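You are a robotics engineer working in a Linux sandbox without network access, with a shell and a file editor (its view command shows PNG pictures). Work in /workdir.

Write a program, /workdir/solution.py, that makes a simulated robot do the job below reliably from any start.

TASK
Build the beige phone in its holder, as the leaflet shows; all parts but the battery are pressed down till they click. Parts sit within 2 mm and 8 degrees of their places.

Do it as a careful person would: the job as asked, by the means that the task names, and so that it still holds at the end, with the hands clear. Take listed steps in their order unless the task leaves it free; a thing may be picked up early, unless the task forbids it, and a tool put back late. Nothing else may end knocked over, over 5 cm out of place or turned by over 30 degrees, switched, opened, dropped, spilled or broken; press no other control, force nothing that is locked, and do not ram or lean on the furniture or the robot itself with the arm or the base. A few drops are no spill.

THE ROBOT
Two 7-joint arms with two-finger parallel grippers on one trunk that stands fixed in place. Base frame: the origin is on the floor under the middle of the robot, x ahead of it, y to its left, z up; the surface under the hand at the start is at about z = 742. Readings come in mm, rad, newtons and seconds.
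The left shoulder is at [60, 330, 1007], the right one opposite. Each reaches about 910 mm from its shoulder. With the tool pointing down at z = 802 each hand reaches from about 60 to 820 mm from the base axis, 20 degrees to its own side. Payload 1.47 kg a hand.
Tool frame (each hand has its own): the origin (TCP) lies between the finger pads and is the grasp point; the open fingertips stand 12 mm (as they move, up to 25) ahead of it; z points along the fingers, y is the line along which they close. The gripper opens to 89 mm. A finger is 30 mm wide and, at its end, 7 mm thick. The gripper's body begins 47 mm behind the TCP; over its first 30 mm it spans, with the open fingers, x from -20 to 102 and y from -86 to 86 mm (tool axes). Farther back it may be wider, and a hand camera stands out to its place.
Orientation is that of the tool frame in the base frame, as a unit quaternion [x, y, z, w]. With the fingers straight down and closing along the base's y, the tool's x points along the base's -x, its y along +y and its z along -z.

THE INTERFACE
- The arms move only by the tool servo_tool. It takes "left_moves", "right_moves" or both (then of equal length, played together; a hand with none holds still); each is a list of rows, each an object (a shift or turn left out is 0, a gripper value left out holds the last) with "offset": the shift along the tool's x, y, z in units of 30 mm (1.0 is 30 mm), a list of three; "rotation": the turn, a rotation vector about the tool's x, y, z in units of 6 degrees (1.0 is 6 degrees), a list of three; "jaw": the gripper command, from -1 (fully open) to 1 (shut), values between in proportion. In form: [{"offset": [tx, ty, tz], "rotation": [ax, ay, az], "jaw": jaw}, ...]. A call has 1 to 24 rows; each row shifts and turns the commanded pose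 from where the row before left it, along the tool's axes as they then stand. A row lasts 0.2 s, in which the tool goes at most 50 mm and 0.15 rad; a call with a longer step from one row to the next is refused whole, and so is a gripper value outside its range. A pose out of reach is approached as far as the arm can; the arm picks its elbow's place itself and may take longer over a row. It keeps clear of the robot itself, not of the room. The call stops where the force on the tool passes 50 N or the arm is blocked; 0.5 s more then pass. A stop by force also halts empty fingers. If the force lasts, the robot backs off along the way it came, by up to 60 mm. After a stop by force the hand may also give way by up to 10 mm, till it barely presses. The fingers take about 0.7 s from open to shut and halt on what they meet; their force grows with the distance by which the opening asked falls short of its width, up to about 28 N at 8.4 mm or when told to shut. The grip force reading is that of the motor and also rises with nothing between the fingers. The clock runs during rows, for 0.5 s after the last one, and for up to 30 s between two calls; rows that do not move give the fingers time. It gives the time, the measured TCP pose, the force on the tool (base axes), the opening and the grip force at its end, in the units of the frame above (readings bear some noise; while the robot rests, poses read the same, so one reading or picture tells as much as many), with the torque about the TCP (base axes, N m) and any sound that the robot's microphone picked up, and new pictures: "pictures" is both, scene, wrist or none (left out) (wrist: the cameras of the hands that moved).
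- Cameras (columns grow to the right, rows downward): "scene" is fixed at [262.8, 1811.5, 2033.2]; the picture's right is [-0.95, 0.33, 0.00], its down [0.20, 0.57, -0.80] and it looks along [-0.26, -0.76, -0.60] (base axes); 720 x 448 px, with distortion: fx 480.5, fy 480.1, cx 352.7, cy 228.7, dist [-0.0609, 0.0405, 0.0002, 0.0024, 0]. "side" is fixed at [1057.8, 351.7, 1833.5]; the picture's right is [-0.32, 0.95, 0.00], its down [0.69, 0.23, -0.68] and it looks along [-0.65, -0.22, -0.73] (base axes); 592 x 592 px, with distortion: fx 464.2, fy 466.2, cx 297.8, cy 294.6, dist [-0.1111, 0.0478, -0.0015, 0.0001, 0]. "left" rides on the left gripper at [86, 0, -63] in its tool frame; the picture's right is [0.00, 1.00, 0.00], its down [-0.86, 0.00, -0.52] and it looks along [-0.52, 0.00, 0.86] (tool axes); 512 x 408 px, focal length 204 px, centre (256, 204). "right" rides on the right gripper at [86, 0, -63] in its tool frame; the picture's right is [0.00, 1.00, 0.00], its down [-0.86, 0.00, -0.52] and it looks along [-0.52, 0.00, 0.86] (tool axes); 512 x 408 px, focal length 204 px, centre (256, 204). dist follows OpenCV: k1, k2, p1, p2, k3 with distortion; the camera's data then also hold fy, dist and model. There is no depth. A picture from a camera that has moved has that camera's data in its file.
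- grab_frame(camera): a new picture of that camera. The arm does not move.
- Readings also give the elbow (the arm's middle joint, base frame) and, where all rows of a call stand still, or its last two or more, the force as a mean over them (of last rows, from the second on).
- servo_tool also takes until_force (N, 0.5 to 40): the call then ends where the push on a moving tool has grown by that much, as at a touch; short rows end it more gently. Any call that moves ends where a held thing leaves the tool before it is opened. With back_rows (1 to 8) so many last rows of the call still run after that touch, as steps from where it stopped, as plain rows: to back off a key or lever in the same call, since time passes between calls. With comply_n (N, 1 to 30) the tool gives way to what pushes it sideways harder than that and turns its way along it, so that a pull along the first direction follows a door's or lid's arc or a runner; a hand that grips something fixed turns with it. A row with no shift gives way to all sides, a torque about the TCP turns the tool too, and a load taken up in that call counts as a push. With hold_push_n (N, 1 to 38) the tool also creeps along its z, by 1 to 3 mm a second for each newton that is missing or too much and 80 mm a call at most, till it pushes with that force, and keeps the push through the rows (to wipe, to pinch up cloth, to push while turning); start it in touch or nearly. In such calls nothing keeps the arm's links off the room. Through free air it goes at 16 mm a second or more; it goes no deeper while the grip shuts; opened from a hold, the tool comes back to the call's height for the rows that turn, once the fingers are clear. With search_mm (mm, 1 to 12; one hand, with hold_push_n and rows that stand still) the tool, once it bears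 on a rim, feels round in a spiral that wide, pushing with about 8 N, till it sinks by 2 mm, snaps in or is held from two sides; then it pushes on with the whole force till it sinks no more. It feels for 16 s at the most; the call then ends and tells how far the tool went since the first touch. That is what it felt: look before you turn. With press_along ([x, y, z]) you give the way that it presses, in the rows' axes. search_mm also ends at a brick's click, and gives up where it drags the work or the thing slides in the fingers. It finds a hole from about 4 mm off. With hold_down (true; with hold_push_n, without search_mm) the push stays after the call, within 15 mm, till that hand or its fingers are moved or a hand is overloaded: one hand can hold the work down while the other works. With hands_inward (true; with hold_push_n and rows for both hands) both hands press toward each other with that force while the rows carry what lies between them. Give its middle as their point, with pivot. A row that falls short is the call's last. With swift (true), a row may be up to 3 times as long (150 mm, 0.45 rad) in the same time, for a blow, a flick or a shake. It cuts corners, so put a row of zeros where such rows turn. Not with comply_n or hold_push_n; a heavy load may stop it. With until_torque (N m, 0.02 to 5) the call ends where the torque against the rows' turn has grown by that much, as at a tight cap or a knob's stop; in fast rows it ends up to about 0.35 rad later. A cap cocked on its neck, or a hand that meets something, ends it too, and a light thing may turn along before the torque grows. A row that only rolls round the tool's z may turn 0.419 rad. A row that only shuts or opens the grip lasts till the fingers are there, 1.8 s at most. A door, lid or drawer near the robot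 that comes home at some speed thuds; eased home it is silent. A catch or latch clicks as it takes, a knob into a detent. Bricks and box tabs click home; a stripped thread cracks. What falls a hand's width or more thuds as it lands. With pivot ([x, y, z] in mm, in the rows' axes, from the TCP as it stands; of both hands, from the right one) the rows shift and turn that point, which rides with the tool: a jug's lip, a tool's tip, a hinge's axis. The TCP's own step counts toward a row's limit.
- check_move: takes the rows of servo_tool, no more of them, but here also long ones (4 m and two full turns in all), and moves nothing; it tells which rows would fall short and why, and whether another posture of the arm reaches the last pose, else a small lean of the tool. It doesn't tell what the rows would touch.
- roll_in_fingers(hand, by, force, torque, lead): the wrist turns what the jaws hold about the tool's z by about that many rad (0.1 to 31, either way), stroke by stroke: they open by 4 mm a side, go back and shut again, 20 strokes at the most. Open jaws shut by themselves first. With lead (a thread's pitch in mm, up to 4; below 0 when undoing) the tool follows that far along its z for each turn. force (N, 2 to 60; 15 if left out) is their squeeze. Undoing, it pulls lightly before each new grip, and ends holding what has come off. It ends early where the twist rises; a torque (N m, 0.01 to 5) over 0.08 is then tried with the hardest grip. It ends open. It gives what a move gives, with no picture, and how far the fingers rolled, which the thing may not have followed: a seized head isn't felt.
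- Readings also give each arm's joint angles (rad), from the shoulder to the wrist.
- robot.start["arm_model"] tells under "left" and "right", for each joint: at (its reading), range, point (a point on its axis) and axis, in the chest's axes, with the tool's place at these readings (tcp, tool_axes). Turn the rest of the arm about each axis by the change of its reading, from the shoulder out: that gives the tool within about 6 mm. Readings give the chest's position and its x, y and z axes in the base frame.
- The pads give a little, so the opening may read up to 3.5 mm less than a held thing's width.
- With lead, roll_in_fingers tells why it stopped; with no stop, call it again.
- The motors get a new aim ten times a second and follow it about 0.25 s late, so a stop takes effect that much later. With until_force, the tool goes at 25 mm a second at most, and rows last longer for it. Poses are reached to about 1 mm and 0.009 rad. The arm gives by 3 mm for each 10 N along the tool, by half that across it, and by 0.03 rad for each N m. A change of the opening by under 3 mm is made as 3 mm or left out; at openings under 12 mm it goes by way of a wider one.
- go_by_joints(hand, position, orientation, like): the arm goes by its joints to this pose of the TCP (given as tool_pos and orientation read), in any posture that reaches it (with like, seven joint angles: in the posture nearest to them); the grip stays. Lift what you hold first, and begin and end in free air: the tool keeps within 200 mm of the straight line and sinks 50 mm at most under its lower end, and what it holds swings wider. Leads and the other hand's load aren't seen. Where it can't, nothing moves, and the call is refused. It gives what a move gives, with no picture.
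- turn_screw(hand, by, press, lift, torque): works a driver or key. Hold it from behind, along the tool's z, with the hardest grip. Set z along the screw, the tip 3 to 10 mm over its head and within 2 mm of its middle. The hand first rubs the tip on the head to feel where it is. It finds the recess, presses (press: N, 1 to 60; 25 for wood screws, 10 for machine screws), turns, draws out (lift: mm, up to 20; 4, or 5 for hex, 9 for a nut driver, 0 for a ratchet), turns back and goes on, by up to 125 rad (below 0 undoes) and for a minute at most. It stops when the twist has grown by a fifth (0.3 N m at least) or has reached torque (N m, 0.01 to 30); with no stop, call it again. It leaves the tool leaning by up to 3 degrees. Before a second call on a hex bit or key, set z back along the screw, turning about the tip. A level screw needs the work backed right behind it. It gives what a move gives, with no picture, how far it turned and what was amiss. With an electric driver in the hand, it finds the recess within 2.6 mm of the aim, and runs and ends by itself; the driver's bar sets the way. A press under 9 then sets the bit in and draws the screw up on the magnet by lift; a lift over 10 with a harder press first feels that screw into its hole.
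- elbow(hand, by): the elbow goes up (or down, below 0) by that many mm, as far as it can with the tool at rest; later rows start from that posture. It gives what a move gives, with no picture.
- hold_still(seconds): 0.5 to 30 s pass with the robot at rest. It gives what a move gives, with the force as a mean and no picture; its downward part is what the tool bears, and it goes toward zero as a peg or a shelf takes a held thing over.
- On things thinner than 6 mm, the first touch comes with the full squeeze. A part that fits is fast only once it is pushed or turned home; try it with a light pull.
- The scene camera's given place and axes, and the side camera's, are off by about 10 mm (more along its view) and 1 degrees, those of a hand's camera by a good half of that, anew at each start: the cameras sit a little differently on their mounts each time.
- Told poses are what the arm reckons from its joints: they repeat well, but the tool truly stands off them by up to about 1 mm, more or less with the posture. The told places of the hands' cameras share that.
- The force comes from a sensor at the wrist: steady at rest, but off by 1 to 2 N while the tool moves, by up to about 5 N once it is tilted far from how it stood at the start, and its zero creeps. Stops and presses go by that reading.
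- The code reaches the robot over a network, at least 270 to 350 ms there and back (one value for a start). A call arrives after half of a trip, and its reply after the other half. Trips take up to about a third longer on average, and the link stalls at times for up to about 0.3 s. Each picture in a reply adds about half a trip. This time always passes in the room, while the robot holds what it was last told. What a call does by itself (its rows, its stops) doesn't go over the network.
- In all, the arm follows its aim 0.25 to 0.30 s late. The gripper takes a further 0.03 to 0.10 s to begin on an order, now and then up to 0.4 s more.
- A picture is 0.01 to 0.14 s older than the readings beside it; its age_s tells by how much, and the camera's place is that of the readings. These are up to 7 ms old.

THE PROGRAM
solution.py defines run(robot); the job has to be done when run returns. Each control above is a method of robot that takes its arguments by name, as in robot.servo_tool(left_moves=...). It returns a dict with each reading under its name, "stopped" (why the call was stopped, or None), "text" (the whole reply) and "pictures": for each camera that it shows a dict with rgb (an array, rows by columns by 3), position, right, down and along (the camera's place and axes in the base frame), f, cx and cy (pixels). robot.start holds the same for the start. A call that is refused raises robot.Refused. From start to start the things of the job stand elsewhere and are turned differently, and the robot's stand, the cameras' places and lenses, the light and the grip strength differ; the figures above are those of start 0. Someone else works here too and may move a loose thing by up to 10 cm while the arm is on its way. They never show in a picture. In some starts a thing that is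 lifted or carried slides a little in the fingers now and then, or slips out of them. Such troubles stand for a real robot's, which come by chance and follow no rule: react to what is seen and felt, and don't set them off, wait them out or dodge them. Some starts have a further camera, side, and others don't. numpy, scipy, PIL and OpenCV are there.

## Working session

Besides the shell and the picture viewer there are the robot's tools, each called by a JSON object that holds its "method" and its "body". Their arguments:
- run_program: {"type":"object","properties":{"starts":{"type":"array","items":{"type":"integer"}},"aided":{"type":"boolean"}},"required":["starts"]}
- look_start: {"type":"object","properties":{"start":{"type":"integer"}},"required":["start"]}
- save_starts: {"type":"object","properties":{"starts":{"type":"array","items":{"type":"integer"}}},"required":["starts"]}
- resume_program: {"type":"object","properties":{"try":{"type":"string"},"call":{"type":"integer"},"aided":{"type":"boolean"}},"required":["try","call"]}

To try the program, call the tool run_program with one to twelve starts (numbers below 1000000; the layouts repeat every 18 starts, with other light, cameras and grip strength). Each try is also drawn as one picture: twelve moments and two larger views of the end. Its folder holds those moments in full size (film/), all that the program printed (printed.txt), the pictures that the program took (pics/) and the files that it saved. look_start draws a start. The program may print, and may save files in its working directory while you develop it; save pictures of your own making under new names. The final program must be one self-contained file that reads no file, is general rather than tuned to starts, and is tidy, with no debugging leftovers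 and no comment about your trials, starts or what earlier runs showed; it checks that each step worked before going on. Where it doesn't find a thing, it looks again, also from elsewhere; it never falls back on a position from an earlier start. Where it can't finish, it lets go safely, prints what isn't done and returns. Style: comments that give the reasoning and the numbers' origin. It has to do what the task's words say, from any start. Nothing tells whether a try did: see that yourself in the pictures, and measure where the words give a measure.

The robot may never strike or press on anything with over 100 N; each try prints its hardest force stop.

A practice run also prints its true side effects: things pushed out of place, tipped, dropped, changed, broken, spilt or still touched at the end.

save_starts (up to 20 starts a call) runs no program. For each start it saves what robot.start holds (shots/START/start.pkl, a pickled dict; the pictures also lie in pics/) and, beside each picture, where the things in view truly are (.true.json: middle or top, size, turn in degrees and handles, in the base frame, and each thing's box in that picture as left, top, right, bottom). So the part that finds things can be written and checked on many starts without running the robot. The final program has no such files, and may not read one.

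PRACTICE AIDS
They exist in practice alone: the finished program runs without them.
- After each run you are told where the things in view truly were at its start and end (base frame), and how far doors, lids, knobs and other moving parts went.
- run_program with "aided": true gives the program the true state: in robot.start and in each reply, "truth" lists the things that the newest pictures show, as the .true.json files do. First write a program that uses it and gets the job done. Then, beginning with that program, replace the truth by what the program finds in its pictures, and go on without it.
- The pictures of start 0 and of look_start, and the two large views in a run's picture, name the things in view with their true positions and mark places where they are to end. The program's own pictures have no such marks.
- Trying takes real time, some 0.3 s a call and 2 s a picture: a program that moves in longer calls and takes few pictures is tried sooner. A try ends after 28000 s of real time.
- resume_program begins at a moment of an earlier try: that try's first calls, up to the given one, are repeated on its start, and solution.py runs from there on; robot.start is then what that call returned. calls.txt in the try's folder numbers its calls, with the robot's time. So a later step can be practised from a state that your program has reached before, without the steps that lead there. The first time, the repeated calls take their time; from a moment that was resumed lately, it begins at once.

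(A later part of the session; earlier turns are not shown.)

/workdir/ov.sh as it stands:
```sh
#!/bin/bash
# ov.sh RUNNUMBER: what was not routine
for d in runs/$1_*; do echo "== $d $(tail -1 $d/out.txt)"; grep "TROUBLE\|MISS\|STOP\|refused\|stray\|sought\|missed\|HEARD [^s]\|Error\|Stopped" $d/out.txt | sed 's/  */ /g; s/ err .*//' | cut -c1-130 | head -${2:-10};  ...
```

{"method": "run_program", "body": {"starts": [32,34,35,56,43,23,22,31], "aided": true}}

```text
start 32: the program ran to its end; ended at 1470 s after 714 calls; force stops 0; side effects: none; picture: runs/024_start32/film.png
truly, at the start (base frame, mm): new battery middle [701.0, -44.0, 752.0], turned -131.0 degrees; new main board middle [532.0, -276.0, 744.0], turned -111.0 degrees; port board middle [541.0, -145.0, 744.0], turned -124.0 degrees; earpiece middle [474.0, -102.0, 745.0], turned -136.0 degrees; main camera middle [663.0, -107.0, 748.0], turned 172.0 degrees; wide camera middle [427.0, -255.0, 745.0], turned -129.0 degrees; headphone socket middle [440.0, -89.0, 752.0], turned -147.0 degrees; speaker box middle [400.0, 56.0, 745.0], turned -160.0 degrees; flex cable middle [593.0, 36.0, 747.0], turned 81.0 degrees; upper cover middle [792.0, 72.0, 745.0], turned -165.0 degrees; lower cover middle [671.0, -136.0, 743.0], turned -82.0 degrees; back shell middle [654.0, 161.0, 751.0], turned 137.0 degrees; camera window middle [469.0, 65.0, 748.0], turned -124.0 degrees; leaflet middle [808.0, -220.0, 873.0], turned -139.0 degrees; charger board middle [725.0, 279.0, 757.0], turned -135.0 degrees
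truly, at the end (base frame, mm): new battery middle [554.0, -45.0, 768.0], turned -135.0 degrees; flex cable middle [551.0, -48.0, 770.0], turned 45.0 degrees; upper cover middle [593.0, -96.0, 770.0], turned -135.0 degrees; lower cover middle [518.0, -8.0, 770.0], turned -135.0 degrees; back shell middle [562.0, -53.0, 775.0], turned -135.0 degrees; camera window middle [617.0, -75.0, 776.0], turned 45.0 degrees
left: [] 1470

start 34: the program ran to its end; ended at 1400 s after 721 calls; force stops 0; side effects: none; picture: runs/024_start34/film.png
truly, at the start (base frame, mm): new battery middle [738.0, -73.0, 752.0], turned -138.0 degrees; new main board middle [446.0, -223.0, 748.0], turned -123.0 degrees; port board middle [606.0, -228.0, 744.0], turned -116.0 degrees; earpiece middle [521.0, -130.0, 745.0], turned -139.0 degrees; front camera middle [451.0, -15.0, 745.0], turned -11.0 degrees; main camera middle [516.0, -326.0, 746.0], turned -96.0 degrees; wide camera middle [612.0, -274.0, 745.0], turned -121.0 degrees; headphone socket middle [428.0, -81.0, 752.0], turned -135.0 degrees; vibration motor middle [431.0, -119.0, 744.0], turned -101.0 degrees; speaker box middle [470.0, -106.0, 745.0], turned -125.0 degrees; flex cable middle [669.0, 49.0, 745.0], turned -137.0 degrees; upper cover middle [577.0, 124.0, 746.0], turned -38.0 degrees; lower cover middle [505.0, -79.0, 747.0], turned -59.0 degrees; back shell middle [798.0, 45.0, 751.0], turned -145.0 degrees; camera window middle [507.0, 31.0, 749.0], turned -118.0 degrees; leaflet middle [798.0, -317.0, 873.0], turned -137.0 degrees
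truly, at the end (base frame, mm): new battery middle [589.0, -80.0, 768.0], turned -135.0 degrees; new main board middle [623.0, -127.0, 768.0], turned -135.0 degrees; flex cable middle [587.0, -83.0, 770.0], turned -135.0 degrees; upper cover middle [628.0, -132.0, 770.0], turned -136.0 degrees; lower cover middle [553.0, -44.0, 770.0], turned -135.0 degrees; back shell middle [598.0, -88.0, 775.0], turned -135.0 degrees; camera window middle [652.0, -111.0, 776.0], turned -134.0 degrees
left: [] 1400

start 35: the program ran to its end; ended at 1467 s after 764 calls; force stops 0; side effects: none; picture: runs/024_start35/film.png
truly, at the start (base frame, mm): new battery middle [737.0, 70.0, 752.0], turned -131.0 degrees; new main board middle [405.0, -87.0, 744.0], turned -138.0 degrees; port board middle [463.0, -69.0, 744.0], turned -141.0 degrees; main camera middle [537.0, -7.0, 746.0], turned -76.0 degrees; wide camera middle [429.0, -18.0, 745.0], turned 74.0 degrees; headphone socket middle [428.0, 60.0, 752.0], turned -135.0 degrees; speaker box middle [460.0, 9.0, 748.0], turned -149.0 degrees; flex cable middle [447.0, 99.0, 745.0], turned -138.0 degrees; upper cover middle [635.0, 242.0, 745.0], turned -132.0 degrees; lower cover middle [680.0, 291.0, 743.0], turned -18.0 degrees; back shell middle [772.0, 186.0, 751.0], turned -139.0 degrees; camera window middle [501.0, 178.0, 749.0], turned -135.0 degrees; leaflet middle [782.0, -118.0, 873.0], turned -136.0 degrees
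truly, at the end (base frame, mm): new battery middle [590.0, 61.0, 768.0], turned -135.0 degrees; new main board middle [623.0, 14.0, 768.0], turned -135.0 degrees; flex cable middle [587.0, 58.0, 770.0], turned -134.0 degrees; upper cover middle [628.0, 10.0, 770.0], turned -136.0 degrees; lower cover middle [553.0, 98.0, 770.0], turned -136.0 degrees; back shell middle [597.0, 53.0, 775.0], turned -135.0 degrees; camera window middle [652.0, 30.0, 776.0], turned -138.0 degrees
left: [] 1466

start 56: the program ran to its end; ended at 1620 s after 816 calls; force stops 1, the hardest at 50 N; side effects: none; picture: runs/024_start56/film.png
truly, at the start (base frame, mm): new battery middle [772.0, -35.0, 752.0], turned -136.0 degrees; new main board middle [460.0, -151.0, 751.0], turned -156.0 degrees; port board middle [645.0, -195.0, 744.0], turned -143.0 degrees; earpiece middle [576.0, -186.0, 745.0], turned -163.0 degrees; main camera middle [372.0, -78.0, 746.0], turned 55.0 degrees; wide camera middle [448.0, -214.0, 745.0], turned -15.0 degrees; headphone socket middle [463.0, -46.0, 752.0], turned -135.0 degrees; speaker box middle [486.0, 74.0, 745.0], turned -135.0 degrees; flex cable middle [663.0, 36.0, 745.0], turned -138.0 degrees; upper cover middle [675.0, 255.0, 745.0], turned -71.0 degrees; lower cover middle [854.0, 54.0, 743.0], turned 58.0 degrees; back shell middle [772.0, 105.0, 751.0], turned -47.0 degrees; camera window middle [561.0, 83.0, 748.0], turned -169.0 degrees
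truly, at the end (base frame, mm): new battery middle [625.0, -45.0, 768.0], turned -135.0 degrees; new main board middle [658.0, -92.0, 768.0], turned -135.0 degrees; flex cable middle [622.0, -48.0, 770.0], turned 47.0 degrees; upper cover middle [663.0, -96.0, 770.0], turned -135.0 degrees; lower cover middle [588.0, -8.0, 770.0], turned -135.0 degrees; back shell middle [633.0, -53.0, 775.0], turned -135.0 degrees; camera window middle [687.0, -75.0, 776.0], turned -134.0 degrees
left: [] 1620

start 43: the program ran to its end; ended at 1702 s after 843 calls; force stops 0; side effects: none; picture: runs/024_start43/film.png
truly, at the start (base frame, mm): new battery middle [767.0, 96.0, 752.0], turned -130.0 degrees; new main board middle [673.0, -87.0, 744.0], turned -113.0 degrees; port board middle [728.0, -39.0, 743.0], turned -115.0 degrees; earpiece middle [506.0, -5.0, 745.0], turned -132.0 degrees; main camera middle [519.0, 255.0, 746.0], turned -28.0 degrees; headphone socket middle [463.0, 95.0, 752.0], turned -135.0 degrees; speaker box middle [534.0, 181.0, 745.0], turned -137.0 degrees; flex cable middle [476.0, -95.0, 745.0], turned 49.0 degrees; upper cover middle [615.0, 356.0, 745.0], turned -48.0 degrees; lower cover middle [599.0, 256.0, 747.0], turned 55.0 degrees; back shell middle [870.0, 175.0, 751.0], turned 40.0 degrees; camera window middle [492.0, 166.0, 747.0], turned -148.0 degrees
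truly, at the end (base frame, mm): new battery middle [625.0, 97.0, 768.0], turned -135.0 degrees; new main board middle [658.0, 49.0, 768.0], turned -135.0 degrees; upper cover middle [663.0, 45.0, 770.0], turned -135.0 degrees; lower cover middle [588.0, 133.0, 770.0], turned -134.0 degrees; back shell middle [633.0, 88.0, 775.0], turned -135.0 degrees; camera window middle [687.0, 66.0, 776.0], turned -136.0 degrees
left: [] 1701

start 23: the program ran to its end; ended at 1625 s after 796 calls; force stops 0; side effects: none; picture: runs/024_start23/film.png
truly, at the start (base frame, mm): new battery middle [803.0, 62.0, 752.0], turned -135.0 degrees; new main board middle [518.0, -119.0, 744.0], turned -110.0 degrees; port board middle [640.0, -81.0, 751.0], turned -135.0 degrees; earpiece middle [560.0, 8.0, 746.0], turned -150.0 degrees; main camera middle [719.0, -83.0, 746.0], turned -48.0 degrees; headphone socket middle [498.0, 60.0, 752.0], turned -135.0 degrees; vibration motor middle [373.0, 9.0, 744.0], turned -123.0 degrees; speaker box middle [528.0, 181.0, 745.0], turned -130.0 degrees; flex cable middle [700.0, 146.0, 747.0], turned 53.0 degrees; upper cover middle [721.0, 357.0, 745.0], turned -27.0 degrees; lower cover middle [705.0, 264.0, 743.0], turned 9.0 degrees; back shell middle [829.0, 182.0, 751.0], turned -143.0 degrees; camera window middle [643.0, 234.0, 751.0], turned -142.0 degrees
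truly, at the end (base frame, mm): new battery middle [660.0, 61.0, 768.0], turned -135.0 degrees; new main board middle [694.0, 14.0, 769.0], turned -134.0 degrees; flex cable middle [657.0, 59.0, 771.0], turned 46.0 degrees; upper cover middle [699.0, 9.0, 773.0], turned -137.0 degrees; lower cover middle [624.0, 98.0, 770.0], turned -135.0 degrees; back shell middle [668.0, 53.0, 777.0], turned -135.0 degrees; camera window middle [723.0, 31.0, 778.0], turned -134.0 degrees
left: [] 1625

start 22: the program ran to its end; ended at 1549 s after 797 calls; force stops 0; side effects: none; picture: runs/024_start22/film.png
truly, at the start (base frame, mm): new battery middle [666.0, -1.0, 752.0], turned -140.0 degrees; new main board middle [378.0, -180.0, 748.0], turned -101.0 degrees; port board middle [532.0, -183.0, 744.0], turned -146.0 degrees; earpiece middle [452.0, -52.0, 745.0], turned -160.0 degrees; front camera middle [456.0, 121.0, 745.0], turned 89.0 degrees; main camera middle [592.0, 36.0, 746.0], turned -173.0 degrees; wide camera middle [534.0, 151.0, 745.0], turned 33.0 degrees; headphone socket middle [357.0, -11.0, 752.0], turned -135.0 degrees; vibration motor middle [306.0, -38.0, 744.0], turned -141.0 degrees; speaker box middle [375.0, 28.0, 745.0], turned -109.0 degrees; flex cable middle [527.0, 221.0, 744.0], turned 57.0 degrees; upper cover middle [363.0, 108.0, 744.0], turned 127.0 degrees; lower cover middle [351.0, -115.0, 747.0], turned -152.0 degrees; back shell middle [678.0, 152.0, 751.0], turned -118.0 degrees; camera window middle [438.0, 113.0, 751.0], turned -135.0 degrees; leaflet middle [744.0, -263.0, 873.0], turned -130.0 degrees
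truly, at the end (base frame, mm): new battery middle [519.0, -10.0, 768.0], turned -135.0 degrees; flex cable middle [516.0, -12.0, 770.0], turned 45.0 degrees; upper cover middle [557.0, -61.0, 770.0], turned -135.0 degrees; lower cover middle [482.0, 27.0, 770.0], turned -135.0 degrees; back shell middle [527.0, -18.0, 775.0], turned -135.0 degrees; camera window middle [581.0, -40.0, 776.0], turned -136.0 degrees; charger board middle [689.0, 315.0, 757.0], turned -135.0 degrees
left: [] 1549

start 31: the program ran to its end; ended at 1334 s after 696 calls; force stops 0; side effects: none; picture: runs/024_start31/film.png
truly, at the start (base frame, mm): new battery middle [661.0, -3.0, 752.0], turned -135.0 degrees; new main board middle [461.0, -269.0, 744.0], turned -124.0 degrees; port board middle [572.0, -158.0, 744.0], turned -151.0 degrees; earpiece middle [443.0, -48.0, 745.0], turned -169.0 degrees; front camera middle [372.0, 19.0, 745.0], turned 67.0 degrees; main camera middle [402.0, -15.0, 746.0], turned -119.0 degrees; wide camera middle [531.0, -124.0, 745.0], turned 2.0 degrees; headphone socket middle [357.0, -11.0, 752.0], turned -135.0 degrees; speaker box middle [383.0, 120.0, 745.0], turned -107.0 degrees; flex cable middle [564.0, 58.0, 745.0], turned -138.0 degrees; upper cover middle [593.0, 257.0, 746.0], turned -68.0 degrees; lower cover middle [648.0, -109.0, 742.0], turned 24.0 degrees; back shell middle [736.0, 108.0, 751.0], turned -123.0 degrees; camera window middle [439.0, 110.0, 751.0], turned -121.0 degrees; charger board middle [689.0, 315.0, 757.0], turned -135.0 degrees; leaflet middle [754.0, -228.0, 873.0], turned -136.0 degrees
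truly, at the end (base frame, mm): new battery middle [519.0, -9.0, 768.0], turned -135.0 degrees; new main board middle [552.0, -56.0, 768.0], turned -136.0 degrees; flex cable middle [516.0, -12.0, 770.0], turned -134.0 degrees; upper cover middle [557.0, -61.0, 770.0], turned -135.0 degrees; lower cover middle [482.0, 27.0, 770.0], turned -136.0 degrees; back shell middle [527.0, -18.0, 775.0], turned -135.0 degrees; camera window middle [581.0, -40.0, 776.0], turned 45.0 degrees; charger board middle [689.0, 315.0, 757.0], turned -135.0 degrees
left: [] 1334
```

```bash
cd /workdir; ./ov.sh 024
```

```text
== runs/024_start22   1549 #797 END cpu 106.97
 323 #148 STOP stopped in row 1 (right hand): the held thing left the tool; the commanded pose is now the measured one
 438 #212 HEARD pop
 565 #277 TROUBLE the fingers met something over the front camera
 588 #286 TROUBLE the fingers met something over the front camera
moves:  2 mainboard 3 frontcamera ; presses:  3 mainboard 
== runs/024_start23   1625 #796 END cpu 106.9
 687 #316 HEARD pop
 1155 #555 stray [-1.4 0. -0. ]
 1159 #558 stray [ 0.9 1. -0. ]
 1239 #603 HEARD pop
 1463 #715 HEARD pop, snap
 1542 #753 HEARD pop
moves:  4 frontcamera ; presses:  2 uppercover 
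== runs/024_start31   1334 #696 END cpu 97.59
moves: ; presses: 
== runs/024_start32   1470 #714 END cpu 101.43
moves:  2 maincamera 2 camerawindow ; presses: 
== runs/024_start34   1400 #721 END cpu 95.22
 398 #184 stray [-0.3 1.2 0. ]
 544 #262 stray [-1.1 0.8 0. ]
moves:  2 camerawindow ; presses: 
== runs/024_start35   1466 #764 END cpu 108.1
moves:  2 speakerbox 3 lowercover 2 camerawindow ; presses: 
== runs/024_start43   1701 #843 END cpu 148.81
 192 #92 missed front camera [-23.9 82.8 7.7] 15 t0 score 0.6
 339 #147 STOP stopped in row 13 (right hand): the held thing left the tool; the commanded pose is now the measured one
 339 #147 TROUBLE the main board slipped out of the fingers
 507 #237 sought front camera [38.9 40.4 8.3] 10 t0 score 1.2
 1035 #498 stray [ 1.2 0.3 -0. ]
 1265 #623 STOP stopped in row 4 (left hand): the held thing left the tool; the commanded pose is now the measured one
 1265 #623 TROUBLE the lower cover slipped out of the fingers
 1656 #819 STOP stopped in row 1 (left hand): the held thing left the tool; the commanded pose is now the measured one
 1656 #819 TROUBLE the camera window slipped out of the fingers
moves:  2 mainboard 3 lowercover 2 backshell 2 camerawindow ; presses:  2 vibrationmotor 
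== runs/024_start56   1620 #816 END cpu 106.08
 432 #202 stray [-0.3 -1.6 -0. ]
 436 #205 stray [ 0.6 1.4 -0. ]
 547 #266 STOP stopped in row 2 (right hand): the force on the tool passed its limit at 50 N (the readings are from after the stop
 1166 #587 STOP stopped in row 3 (left hand): the held thing left the tool; the commanded pose is now the measured one
 1166 #587 TROUBLE the lower cover slipped out of the fingers
 1540 #773 STOP stopped in row 1 (right hand): the held thing left the tool; the commanded pose is now the measured one
 1543 #775 TROUBLE the fingers did not close on the camera window as they should
moves:  2 mainboard 3 lowercover 3 camerawindow ; presses:  2 frontcamera 
```

```bash
cd /workdir && ls src runs | head -80 && wc -l src/*.py
```

```text
runs:
002_start12
003_start12
004_start12
005_start12
006_start12
007_start12
008_start0
008_start1
008_start2
008_start3
008_start5
008_start8
009_start0
009_start1
009_start12
009_start14
009_start15
009_start2
009_start3
009_start4
009_start5
009_start6
009_start7
009_start9
010_start12
011_start12
012_start12
013_start12
014_start12
015_start12
016_start13
016_start16
017_start0
017_start4
018_start10
018_start13
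018_start16
018_start4
018_start5
018_start6
019_start16
020_start4
021_start1
021_start10
021_start15
021_start3
021_start5
021_start6
021_start7
021_start8
022_start18
022_start20
022_start24
022_start25
022_start27
022_start28
022_start29
022_start30
023_start38
024_start22
024_start23
024_start31
024_start32
024_start34
024_start35
024_start43
024_start56

src:
a_geom.py
b_arm.py
d_models.py
e_vision.py
e_zparts.py
f_search.py
f_zframe.py
g_plan.py
h_job.py
   163 src/a_geom.py
   185 src/b_arm.py
   204 src/d_models.py
   177 src/e_vision.py
    99 src/e_zparts.py
   208 src/f_search.py
   126 src/f_zframe.py
   350 src/g_plan.py
   462 src/h_job.py
  1974 total
```

```bash
cd /workdir && cat src/h_job.py
```

```text
# ---------------------------------------------------------------------------------------------
# The job
# ---------------------------------------------------------------------------------------------
# Twist of the hand, camera ahead of and beside the phone's middle, and lean: the turns show where the camera sits.
CALIBRATION_VIEWS = [(-120, 45, 40, 0), (-50, 10, -30, 25), (0, 45, 50, 0), (0, 45, -50, 0), (60, 10, 30, 25), (120, 45, -40, 0)]
SURVEY_ROWS, SURVEY_COLUMNS = (-140, -55, 30, 115, 170), (-210, -70, 70, 200)
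SURVEY_TRUST = 0.7      # what fits best on the whole bench needs less proof
MOST_STEPS, MOST_MISSES = 20, 8  # for one part; the worst lie takes six steps if all goes well
MOST_PRESS = 33.0       # N; push fits take up to 30, and the robot stops itself at 50
SIDE_STIFFNESS = 2.7    # N for each mm that the arm gives way across the tool


class Job:
    def __init__(self, robot):
        self.robot = robot
        self.arms = [Arm(robot, side) for side in ('left', 'right')]
        self.parts = leaflet()
        self.unparked, self.busy = set(self.arms), None  # only one arm works at a time
        self.favourite = self.arms[0]  # an arm's errors cancel if it looks, takes and places all by itself
        self.rooms = {}

    # ----- the bench as it is known

    def things(self, *left_out):
        return [(part.prisms, part.pose) for part in self.parts if part.pose is not None and part not in left_out]

    def loose_parts(self):
        return [part for part in self.parts if not part.fitted]

    def room(self, *left_out, leaflet=MAT_BOUNDS[3]):
        """The room among the things; unless told otherwise, the leaflet is taken to stand right behind the mat."""
        things = self.things(*left_out)
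        key = (leaflet, *(place.tobytes() for _, place in things))
        if key not in self.rooms:
            self.rooms = {**dict(list(self.rooms.items())[-2:]), key: Room(things, leaflet)}
        return self.rooms[key]

    def switching(self, arm):
        return 0.0 if arm is self.favourite else 1.0

    # ----- moving

    def park(self, arm):
        side = np.sign(arm.shoulder_in_base[1])
        goal = inverse(arm.origin) @ pose(tool_turn(10 * side), arm.shoulder_in_base + (290, 90 * side, 0))
        arm.follow(self.room().way(arm, goal, FULL_OPENING), FAST, FULL_OPENING)
        self.unparked.discard(arm)
        log('park', arm.side, distance(arm.tool, goal), arm.joints.round())  #D

    def get_ready(self, arm):
        """Brings the arm into its best posture, high over the near side of the bench."""
        heading, span = bearing(-arm.shoulder), np.linalg.norm(arm.shoulder[:2])
        if arm.tool[2, 3] < 120:  # going by the joints, the hand may sink by 50 mm
            arm.follow([shifted(arm.tool, (120 - arm.tool[2, 3]) * UP)], STEADY)
        arm.unwind(pose(tool_turn(heading), 140 * UP - max(span - 470, 0) * towards(heading)))
        self.check_load(arm)

    def travel(self, arm, goal, opening=None):
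        """Takes the hand over the things on the bench to a pose in free air."""
        for other in self.unparked - {arm}:
            self.park(other)
        if arm is not self.busy:
            self.unparked.add(arm)
            self.busy = arm
            self.get_ready(arm)
        room = self.room(*(arm.load or ())[:1])
        for _ in range(3):
            arm.raise_elbow()
            way = room.way(arm, goal, arm.opening if opening is None else opening)
            arm.follow(way, STEADY if arm.load else FAST, opening)
            self.check_load(arm)
            if not arm.is_at(way[-1], 3):  # a joint is at its end; with the elbow back up it may not be
                log('SHORT', arm.side, arm.tool[:3, 3] - way[-1][:3, 3], angle_between(arm.tool, goal), arm.joints)  #D
                arm.raise_elbow()
            if arm.is_at(way[-1], 10):
                if not arm.is_at(goal, 1.5):
                    arm.follow([way[-1], goal], STEADY)
                self.check_load(arm)
                if arm.is_at(goal, 3):
                    return
            log('MISS', arm.side, arm.tool[:3, 3] - goal[:3, 3], angle_between(arm.tool, goal), arm.joints, arm.twist(goal), arm.spare_reach(goal), tool_angles(goal))  #D
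            self.get_ready(arm)
        raise Trouble(f'the {arm.side} arm does not reach its goal')

    def check_load(self, arm):
        if arm.load and arm.opening < arm.load[2] - 3:
            part, held, _ = arm.load
            part.pose, part.trust, arm.load = arm.tool @ held, 0.0, None
            part.pose[2, 3] = BARE_BENCH.at(part.pose[:3, 3])
            raise Trouble(f'the {part.name} slipped out of the fingers')

    # ----- finding the phone

    def find_phone(self):
        """Sets the arms' origins roughly, from the first pictures or else from further ones."""
        shots = [Shot(arm, self.robot.start['pictures'][arm.side], arm.opening) for arm in self.arms]
        for x in (420, 560, 300, None):
            mat = find_mat(shots)
            if mat is not None:
                score, frame, _ = max((match_frame(shot, mat, 130, range(-180, 180, 4), [1.0]) for shot in shots[-2:]),
                                      key=lambda match: match[0])
                log('phone', score, frame[:3, 3], bearing(frame[:3, 0]))  #D
                if score > 0.4:
                    for arm in self.arms:
                        arm.origin = arm.origin @ frame
                    return
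            for arm in self.arms if x else ():
                goal = pose(tool_turn(0, 20), (x, 170 * np.sign(arm.shoulder[1]), 260))
                arm.follow(arm.sweep_to(goal), FAST)
                shots.append(arm.look())
        raise Trouble('the phone is not in sight')

    def calibrate(self, arm):
        """The camera's told place is several mm off. Views of the frame from all round, and a touch, correct that."""
        for _ in range(3):
            shots = []
            for twist, ahead, aside, lean in CALIBRATION_VIEWS:
                heading = bearing(-arm.shoulder) + twist * np.sign(arm.shoulder_in_base[1])
                camera = ahead * towards(heading) + aside * towards(heading + 90) + 135 * UP
                tool, cost = self.room().view_like(arm, camera, heading, lean)
                if np.isfinite(cost):
                    self.travel(arm, tool, FULL_OPENING)
                shots.append(arm.look())
            before = arm.origin, arm.mount
            matches = [match_frame(shot, (0, 0), 30, np.arange(-6, 7, 1.5), np.arange(0.88, 1.13, 0.04)) for shot in shots]
            share = fit_frame(arm, shots, matches)
            log('share', share, [round(float(m[0]), 2) for m in matches])  #D
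            if share > 0.5:
                self.feel_height(arm)
                fit_frame(arm, shots)
                arm.white = white_balance(shots)
                return
            arm.origin, arm.mount = before
        raise Trouble(f'the {arm.side} camera does not make out the frame')

    def feel_height(self, arm):
        """Touches the floor of the battery's pocket."""
        tool, cost = self.room().press_pose(arm, np.array([0, -11, RIM + 0.5]), 20)
        if np.isfinite(cost):
            floor = shifted(tool, (POCKET_FLOOR - RIM - 0.5) * UP)
            self.travel(arm, shifted(floor, 14 * UP), 0)
            arm.lower(shifted(floor, -10 * UP))
            arm.look()
            tips = carry_all(np.array([arm.tool, floor]), finger_points(0, 0))[..., 2].min(1)
            arm.rise(15)
            log('touch', arm.side, tips[0] - tips[1], tool_angles(tool))  #D
            arm.origin = shifted(arm.origin, (tips[0] - tips[1]) * UP)

    # ----- finding parts

    def look_from(self, cameras):
        """Views from as near as the arms come to these places, each given with the hand's heading and lean."""
        stops = {arm: [] for arm in self.arms}
        for camera, heading, lean in cameras:
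            camera, options = np.array(camera, float), []
            for arm in self.arms:
                tool, cost = self.room().view_like(arm, camera, heading, lean)
                options.append((cost + np.linalg.norm(camera - arm.shoulder) / 300, tool, arm))
            cost, tool, arm = min(options, key=lambda option: option[0])
            if np.isfinite(cost):
                stops[arm].append(tool)
        views = []
        for arm in sorted(self.arms, key=lambda each: each is not self.busy):
            for tool in stops[arm]:
                self.travel(arm, tool, FULL_OPENING)
                log_tag('survey')  #D
                views.append(View(arm.look()))
        return views

    def survey(self):
        """Looks over the whole mat and finds the loose parts, the plainest first. Returns the views."""
        views = self.look_from(((x, y, 130), 90, 10) for i, x in enumerate(SURVEY_COLUMNS) for y in SURVEY_ROWS[::(-1) ** i])
        # Until a part is looked for, it is taken to score more than any does.
        waiting = {part: Find(None, 14.0) for part in self.loose_parts()}
        for part in waiting:
            part.pose, part.trust = None, SURVEY_TRUST
        while waiting:
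            part = max(waiting, key=lambda each: waiting[each].score * each.area)
            find = waiting.pop(part)
            if find.pose is None:
                find = Search(part, views, self.things()).anywhere()
                if find.score > SURE_SCORE / 2:
                    waiting[part] = find
                else: log_found('missed', part, *find, self.arms[0])  #D
                continue
            part.pose = find.pose
            log_found('survey', part, *find, self.arms[0])  #D
            for other, rival in waiting.items():
                if rival.pose is not None and distance(find.pose, rival.pose) < (part.size.max() + other.size.max()) / 2 + 5:
                    waiting[other] = rival._replace(pose=None)
        return views

    def look_closely(self, part):
        """Looks at where the part should be, from two sides. Returns whether it is there, and corrects its pose."""
        for _ in range(2):
            shots, room = [], self.room()
            for _ in range(2):
                tool, cost, arm = min(((*room.close_view(arm, part, shots), arm) for arm in self.arms),
                                      key=lambda option: option[1] + 4 * self.switching(option[2]))
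                if not np.isfinite(cost):
                    return False
                self.travel(arm, tool, FULL_OPENING)
                log_tag(part.name)  #D
                shots.append(arm.look())
            search = Search(part, [View(shot) for shot in shots], self.things(part))
            middle = carry(part.pose, part.middle)[:2]
            expected = search.near(part.pose)
            other = search.within(np.maximum(middle - 25, SEARCH_LOW), np.minimum(middle + 25, SEARCH_HIGH))
            find = search.right_way_round(other if other.score > expected.score + part.trust / 2 else expected)
            log_found('close', part, *find, arm, f'exp {expected.score:.1f} other {other.score:.1f} mark {getattr(search, "debug", "")}')  #D
            if max(other.score, expected.score + part.trust) < SURE_SCORE:
                return False
            moved, part.pose = distance(find.pose, part.pose), find.pose
            if moved < 12:
                break
        return True

    def wider_looks(self, part):
        """Sets of views in which to seek a part that is not where it was, the cheapest first, and the trust in a find."""
        if part.pose is not None:
            x, y = np.clip(part.pose[:2, 3], (-160, -100), (160, 80))
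            yield self.look_from(((x + aside, y + ahead, 140), 90, 10)
                                 for aside in (-60, 60) for ahead in np.sign(aside) * np.array([-50, 30, 100])), 0.0
        yield self.survey(), SURVEY_TRUST
        if part.small:  # dark parts on the holder's plate show only aslant
            yield self.look_from(((x, y, 85), 90 * np.sign(y), -15)
                                 for x in (-60, 60) for y in (-130, -30, 30, 130)), SURVEY_TRUST

    def locate(self, part):
        if part.pose is not None and self.look_closely(part):
            return
        for views, trust in self.wider_looks(part):
            tried = []
            for place, score in Search(part, views, self.things(part)).candidates():
                if len(tried) < 5 and all(distance(place, other) > 20 for other in tried):
                    log_found('sought', part, place, score, self.arms[0])  #D
                    tried.append(place)
                    part.pose, part.trust = place, trust
                    if self.look_closely(part):
                        return
            part.pose = None
        raise Trouble(f'the {part.name} is not to be found')

    # ----- handling parts

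    def plan(self, part, clear_of=None):
        """The best move of the part: to its place, or else to where it can be gripped anew, or is clear of another."""
        room = self.room(part)
        # The leaflet cannot stand where the part lies.
        near = self.room(part, leaflet=max(MAT_BOUNDS[3], carry(part.pose, part.rough.hull)[:, 1].max() + 12))
        upper, patience = part.upper_side(part.pose), 3 * part.detours  # so that it does not go round in circles

        def options(*askews):
            return [(grips, arm) for grips in [Grips(part, faces, near, askew) for faces in part.grips for askew in askews]
                    for arm in self.arms]

        def best(moves, extra=0.0):
            move = min(moves, key=lambda each: each.cost + 0.6 * self.switching(each.arm) + part.misses * RANDOM.random())
            return move._replace(cost=move.cost + extra)

        square, move = options(0), NO_MOVE
        if tilt_of(part.pose) < 18 + patience and not clear_of:
            move = best((move_to_place(*option, room) for option in square), part.misses)
        if move.cost > 4 + patience:
            spots = Spots(part, self.arms, room, self.things(part), clear_of)
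            better = [UP] if upper[2] >= 0 else np.rint(towards(np.arange(0, 360, 90)))  # a quarter turn at a time
            detour = best((move_to_mat(*option, spots, side) for option in square for side in better),
                          part.misses + (3 + patience if upper[2] > 0 else 0))
            log('direct', move.cost, 'detour', detour.cost)  #D
            move = best([move, detour])
            if move.cost > 10 + patience:
                spots.away_from = clear_of or part
                others = [shove(part, arm, spots, near) for arm in self.arms]
                others += [move_to_mat(*option, spots, upper) for option in options(-25, 25) + square * bool(upper[2] < 1)]
                log('others', [round(float(each.cost), 1) for each in others])  #D
                move = best([move, best(others, 9 + patience)])
        return move

    def carry_out(self, part, move):
        self.favourite = move.arm
        log_move(part, move)  #D
        if move.width:
            self.pick_up(part, move)
            self.put_down(move)
        else:
            self.push(part, move)
        part.detours += not move.to_place

    def make_room(self, part):
        """Moves away a loose part that crowds this one. Returns whether it did."""
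        points = carry(part.pose, part.rough.hull)
        gaps = {other: np.linalg.norm(carry(other.pose, other.fine.points)[:, None] - points, axis=-1).min()
                for other in self.loose_parts() if other is not part and other.pose is not None}
        for other in sorted(gaps, key=gaps.get):
            if gaps[other] < 18 and self.look_closely(other):
                move = self.plan(other, clear_of=part)
                if move.arm:
                    self.carry_out(other, move)
                    other.detours = 0
                    return True
        return False

    def reach_down(self, part, move):
        """Brings the fingers down beside the part. Returns by how much they miss their aim, in the tool's axes."""
        arm, tool = move.arm, move.start @ move.grip
        above = shifted(tool, (part.size.min() + 8) * UP)
        self.travel(arm, above, move.opening)
        arm.settle(above)
        if arm.lower(tool) > 2:
            arm.rise(15)
            raise Trouble(f'the fingers met something over the {part.name}')
        arm.settle(tool)
        return (inverse(tool) @ arm.tool)[:3, 3]

    def push(self, part, move):
        arm = move.arm
        self.reach_down(part, move)
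        start = arm.tool
        arm.follow([move.goal @ move.grip], SLOW, until_force=2 * TOUCH)
        way = (arm.tool - start)[:3, 3] * (1, 1, 0)
        part.pose, part.trust = shifted(part.pose, way * max(1 - 4 / (np.linalg.norm(way) + 0.1), 0)), 0.0
        arm.follow([shifted(start, 0.9 * way), shifted(start, 0.9 * way + 20 * UP)], SLOW)

    def pick_up(self, part, move):
        arm = move.arm
        miss = self.reach_down(part, move)
        arm.open_to(move.width - SQUEEZE)
        log('  grip', part.name, 'miss', miss, 'width', arm.opening, '/', move.width)  #D
        if not move.width - 2.5 < arm.opening < move.width + 2.5 + angle_between(part.pose, move.start) / 6:
            part.failed_grips.append(move.grip)
            arm.open_to(move.opening)
            arm.rise(15)
            raise Trouble(f'the fingers did not close on the {part.name} as they should')
        arm.load = (part, shifted(inverse(move.grip), -miss * (1, 0, 1)), arm.opening)
        # A part that lies partly under the frame, or under another part, is drawn out before it is lifted.
        points = carry(part.pose, part.fine.points)
        covered = points[self.room(part).tight.at(points) > points[:, 2].max() + 1]
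        if len(covered) and points[:, 2].min() < RIM - 5:
            out = towards(bearing(points.mean(0) - covered.mean(0)))
            log('  draw out', out, np.ptp(covered @ out))  #D
            arm.follow([shifted(arm.tool, out * (np.ptp(covered @ out) + 3) + UP)], SLOW, until_force=2 * TOUCH)
        arm.rise(12)
        self.check_load(arm)

    def put_down(self, move):
        arm = move.arm
        part, held, _ = arm.load
        tool = move.goal @ inverse(held)
        self.travel(arm, shifted(tool, 10 * UP))
        arm.settle(shifted(tool, 10 * UP))
        early = arm.lower(shifted(tool, -4 * UP)) - 4
        aim = tool
        for _ in range(2 * move.to_place):  # near the end of its reach the arm strays on the way down
            stray = (arm.tool @ held - move.goal)[:3, 3] * (1, 1, 0)
            if np.linalg.norm(stray) > 1.2:
                log('  stray', stray)  #D
                arm.rise(5)
                aim = shifted(aim, -0.7 * stray)
                arm.settle(shifted(aim, (arm.tool - aim)[2, 3] * UP))
                early = arm.lower(shifted(aim, -4 * UP)) - 4
        self.check_load(arm)
        log('  touch', early, 'off', (arm.tool @ held)[:3, 3] - part.rest[:3, 3])  #D
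        log_hand(self, 'down', arm, part, arm.tool @ held)  #D
        self.let_go(arm, RELEASE_ROOM if move.to_place else GRIP_ROOM)
        part.trust = SURE_SCORE * move.to_place

    def let_go(self, arm, room):
        part, held, width = arm.load
        part.pose, part.trust, arm.load = part.laid_flat(arm.tool @ held), 0.0, None
        arm.open_to(width + room)
        arm.rise(15)

    def empty_hands(self):
        """Sets down, where it is, whatever a hand still holds."""
        for arm in self.arms:
            if arm.load:
                arm.lower(shifted(arm.tool, -arm.tool[2, 3] * UP))
                self.let_go(arm, RELEASE_ROOM)

    def press_home(self, part):
        """Presses with the shut fingertips, harder step by step, till it clicks. Returns whether it did."""
        room, spot, radius = self.room(part), carry(part.seat, part.press), part.size[:2].min() / 2
        tool, cost, arm = min(((*room.press_pose(arm, spot, radius, 3 * part.presses), arm) for arm in self.arms),
                              key=lambda option: option[1] + 1.5 * self.switching(option[2]))
        if not np.isfinite(cost):
            raise Trouble(f'there is no way to press the {part.name}')
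        part.presses += 1
        log('  press', part.name, arm.side, 'cost', cost, tool_angles(tool), carry(inverse(tool), spot))  #D
        return self.press_with(arm, tool)

    def press_with(self, arm, tool):
        self.travel(arm, shifted(tool, 10 * UP), 0)
        arm.settle(shifted(tool, 10 * UP))
        idle, clicks = arm.feel(), arm.clicks
        arm.lower(shifted(tool, -3 * UP))
        force, pushed = arm.feel() - idle, np.zeros(3)
        log('     ', arm.tool[:3, 3] - tool[:3, 3], force)  #D
        # The arm is a spring of about 1.2 N/mm. A tool that sinks 4 mm past the seat has missed the part.
        while arm.clicks == clicks and force[2] < MOST_PRESS and arm.tool[2, 3] > tool[2, 3] - 4 and pushed[2] > -45:
            # It gives way aslant under the push, and the side force that comes of that would jam the part.
            shift = force * (1, 1, 0) / SIDE_STIFFNESS - 2.2 * UP
            force, pushed = arm.feel(shift) - idle, pushed + shift
            log('     ', arm.tool[:3, 3] - tool[:3, 3], force)  #D
        arm.feel(-pushed)
        arm.rise(12)
        return arm.clicks > clicks

    def fit(self, part):
        """Works on the part, one step at a time and with a fresh look before each, till it is in."""
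        if part.pose is not None:
            self.favourite = self.plan(part).arm or self.favourite
        pressed = False
        for _ in range(MOST_STEPS):
            log_state(self, part)  #D
            try:
                self.locate(part)
                if part.lies_in_place() and not pressed:
                    if part.press is None or self.press_home(part):
                        part.pose, part.fitted = part.seat, True
                        log_hand(self, 'FITTED', self.busy, part, part.pose)  #D
                        return
                    pressed = part.presses % 2 == 0  # after two presses in vain it is put in anew
                    continue
                pressed, move = False, self.plan(part)
                if move.cost > 12 + 3 * part.detours and self.make_room(part):
                    continue
                if move.arm is None:
                    raise Trouble(f'there is no way to grip the {part.name}')
                self.carry_out(part, move)
            except Trouble as trouble:
                log('TROUBLE', trouble)  #D
                self.empty_hands()
                part.trust = 0.0
                part.misses += 1 if part.pose is not None else 3
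                if part.misses > MOST_MISSES:
                    raise
        raise Trouble(f'the {part.name} is not in its place')

    def do(self):
        self.find_phone()
        for arm in self.arms:
            self.calibrate(arm)
        self.survey()
        for part in self.parts:
            self.fit(part)

    def stand_back(self):
        self.empty_hands()
        for arm in list(self.unparked):
            self.park(arm)


def run(robot):
    job = Job(robot)
    log_job(job)  #D
    try:
        job.do()
    except (Trouble, robot.Refused) as trouble:
        print(f'Stopped because {trouble}. Not fitted:', ', '.join(part.name for part in job.loose_parts()))
    job.stand_back()
```

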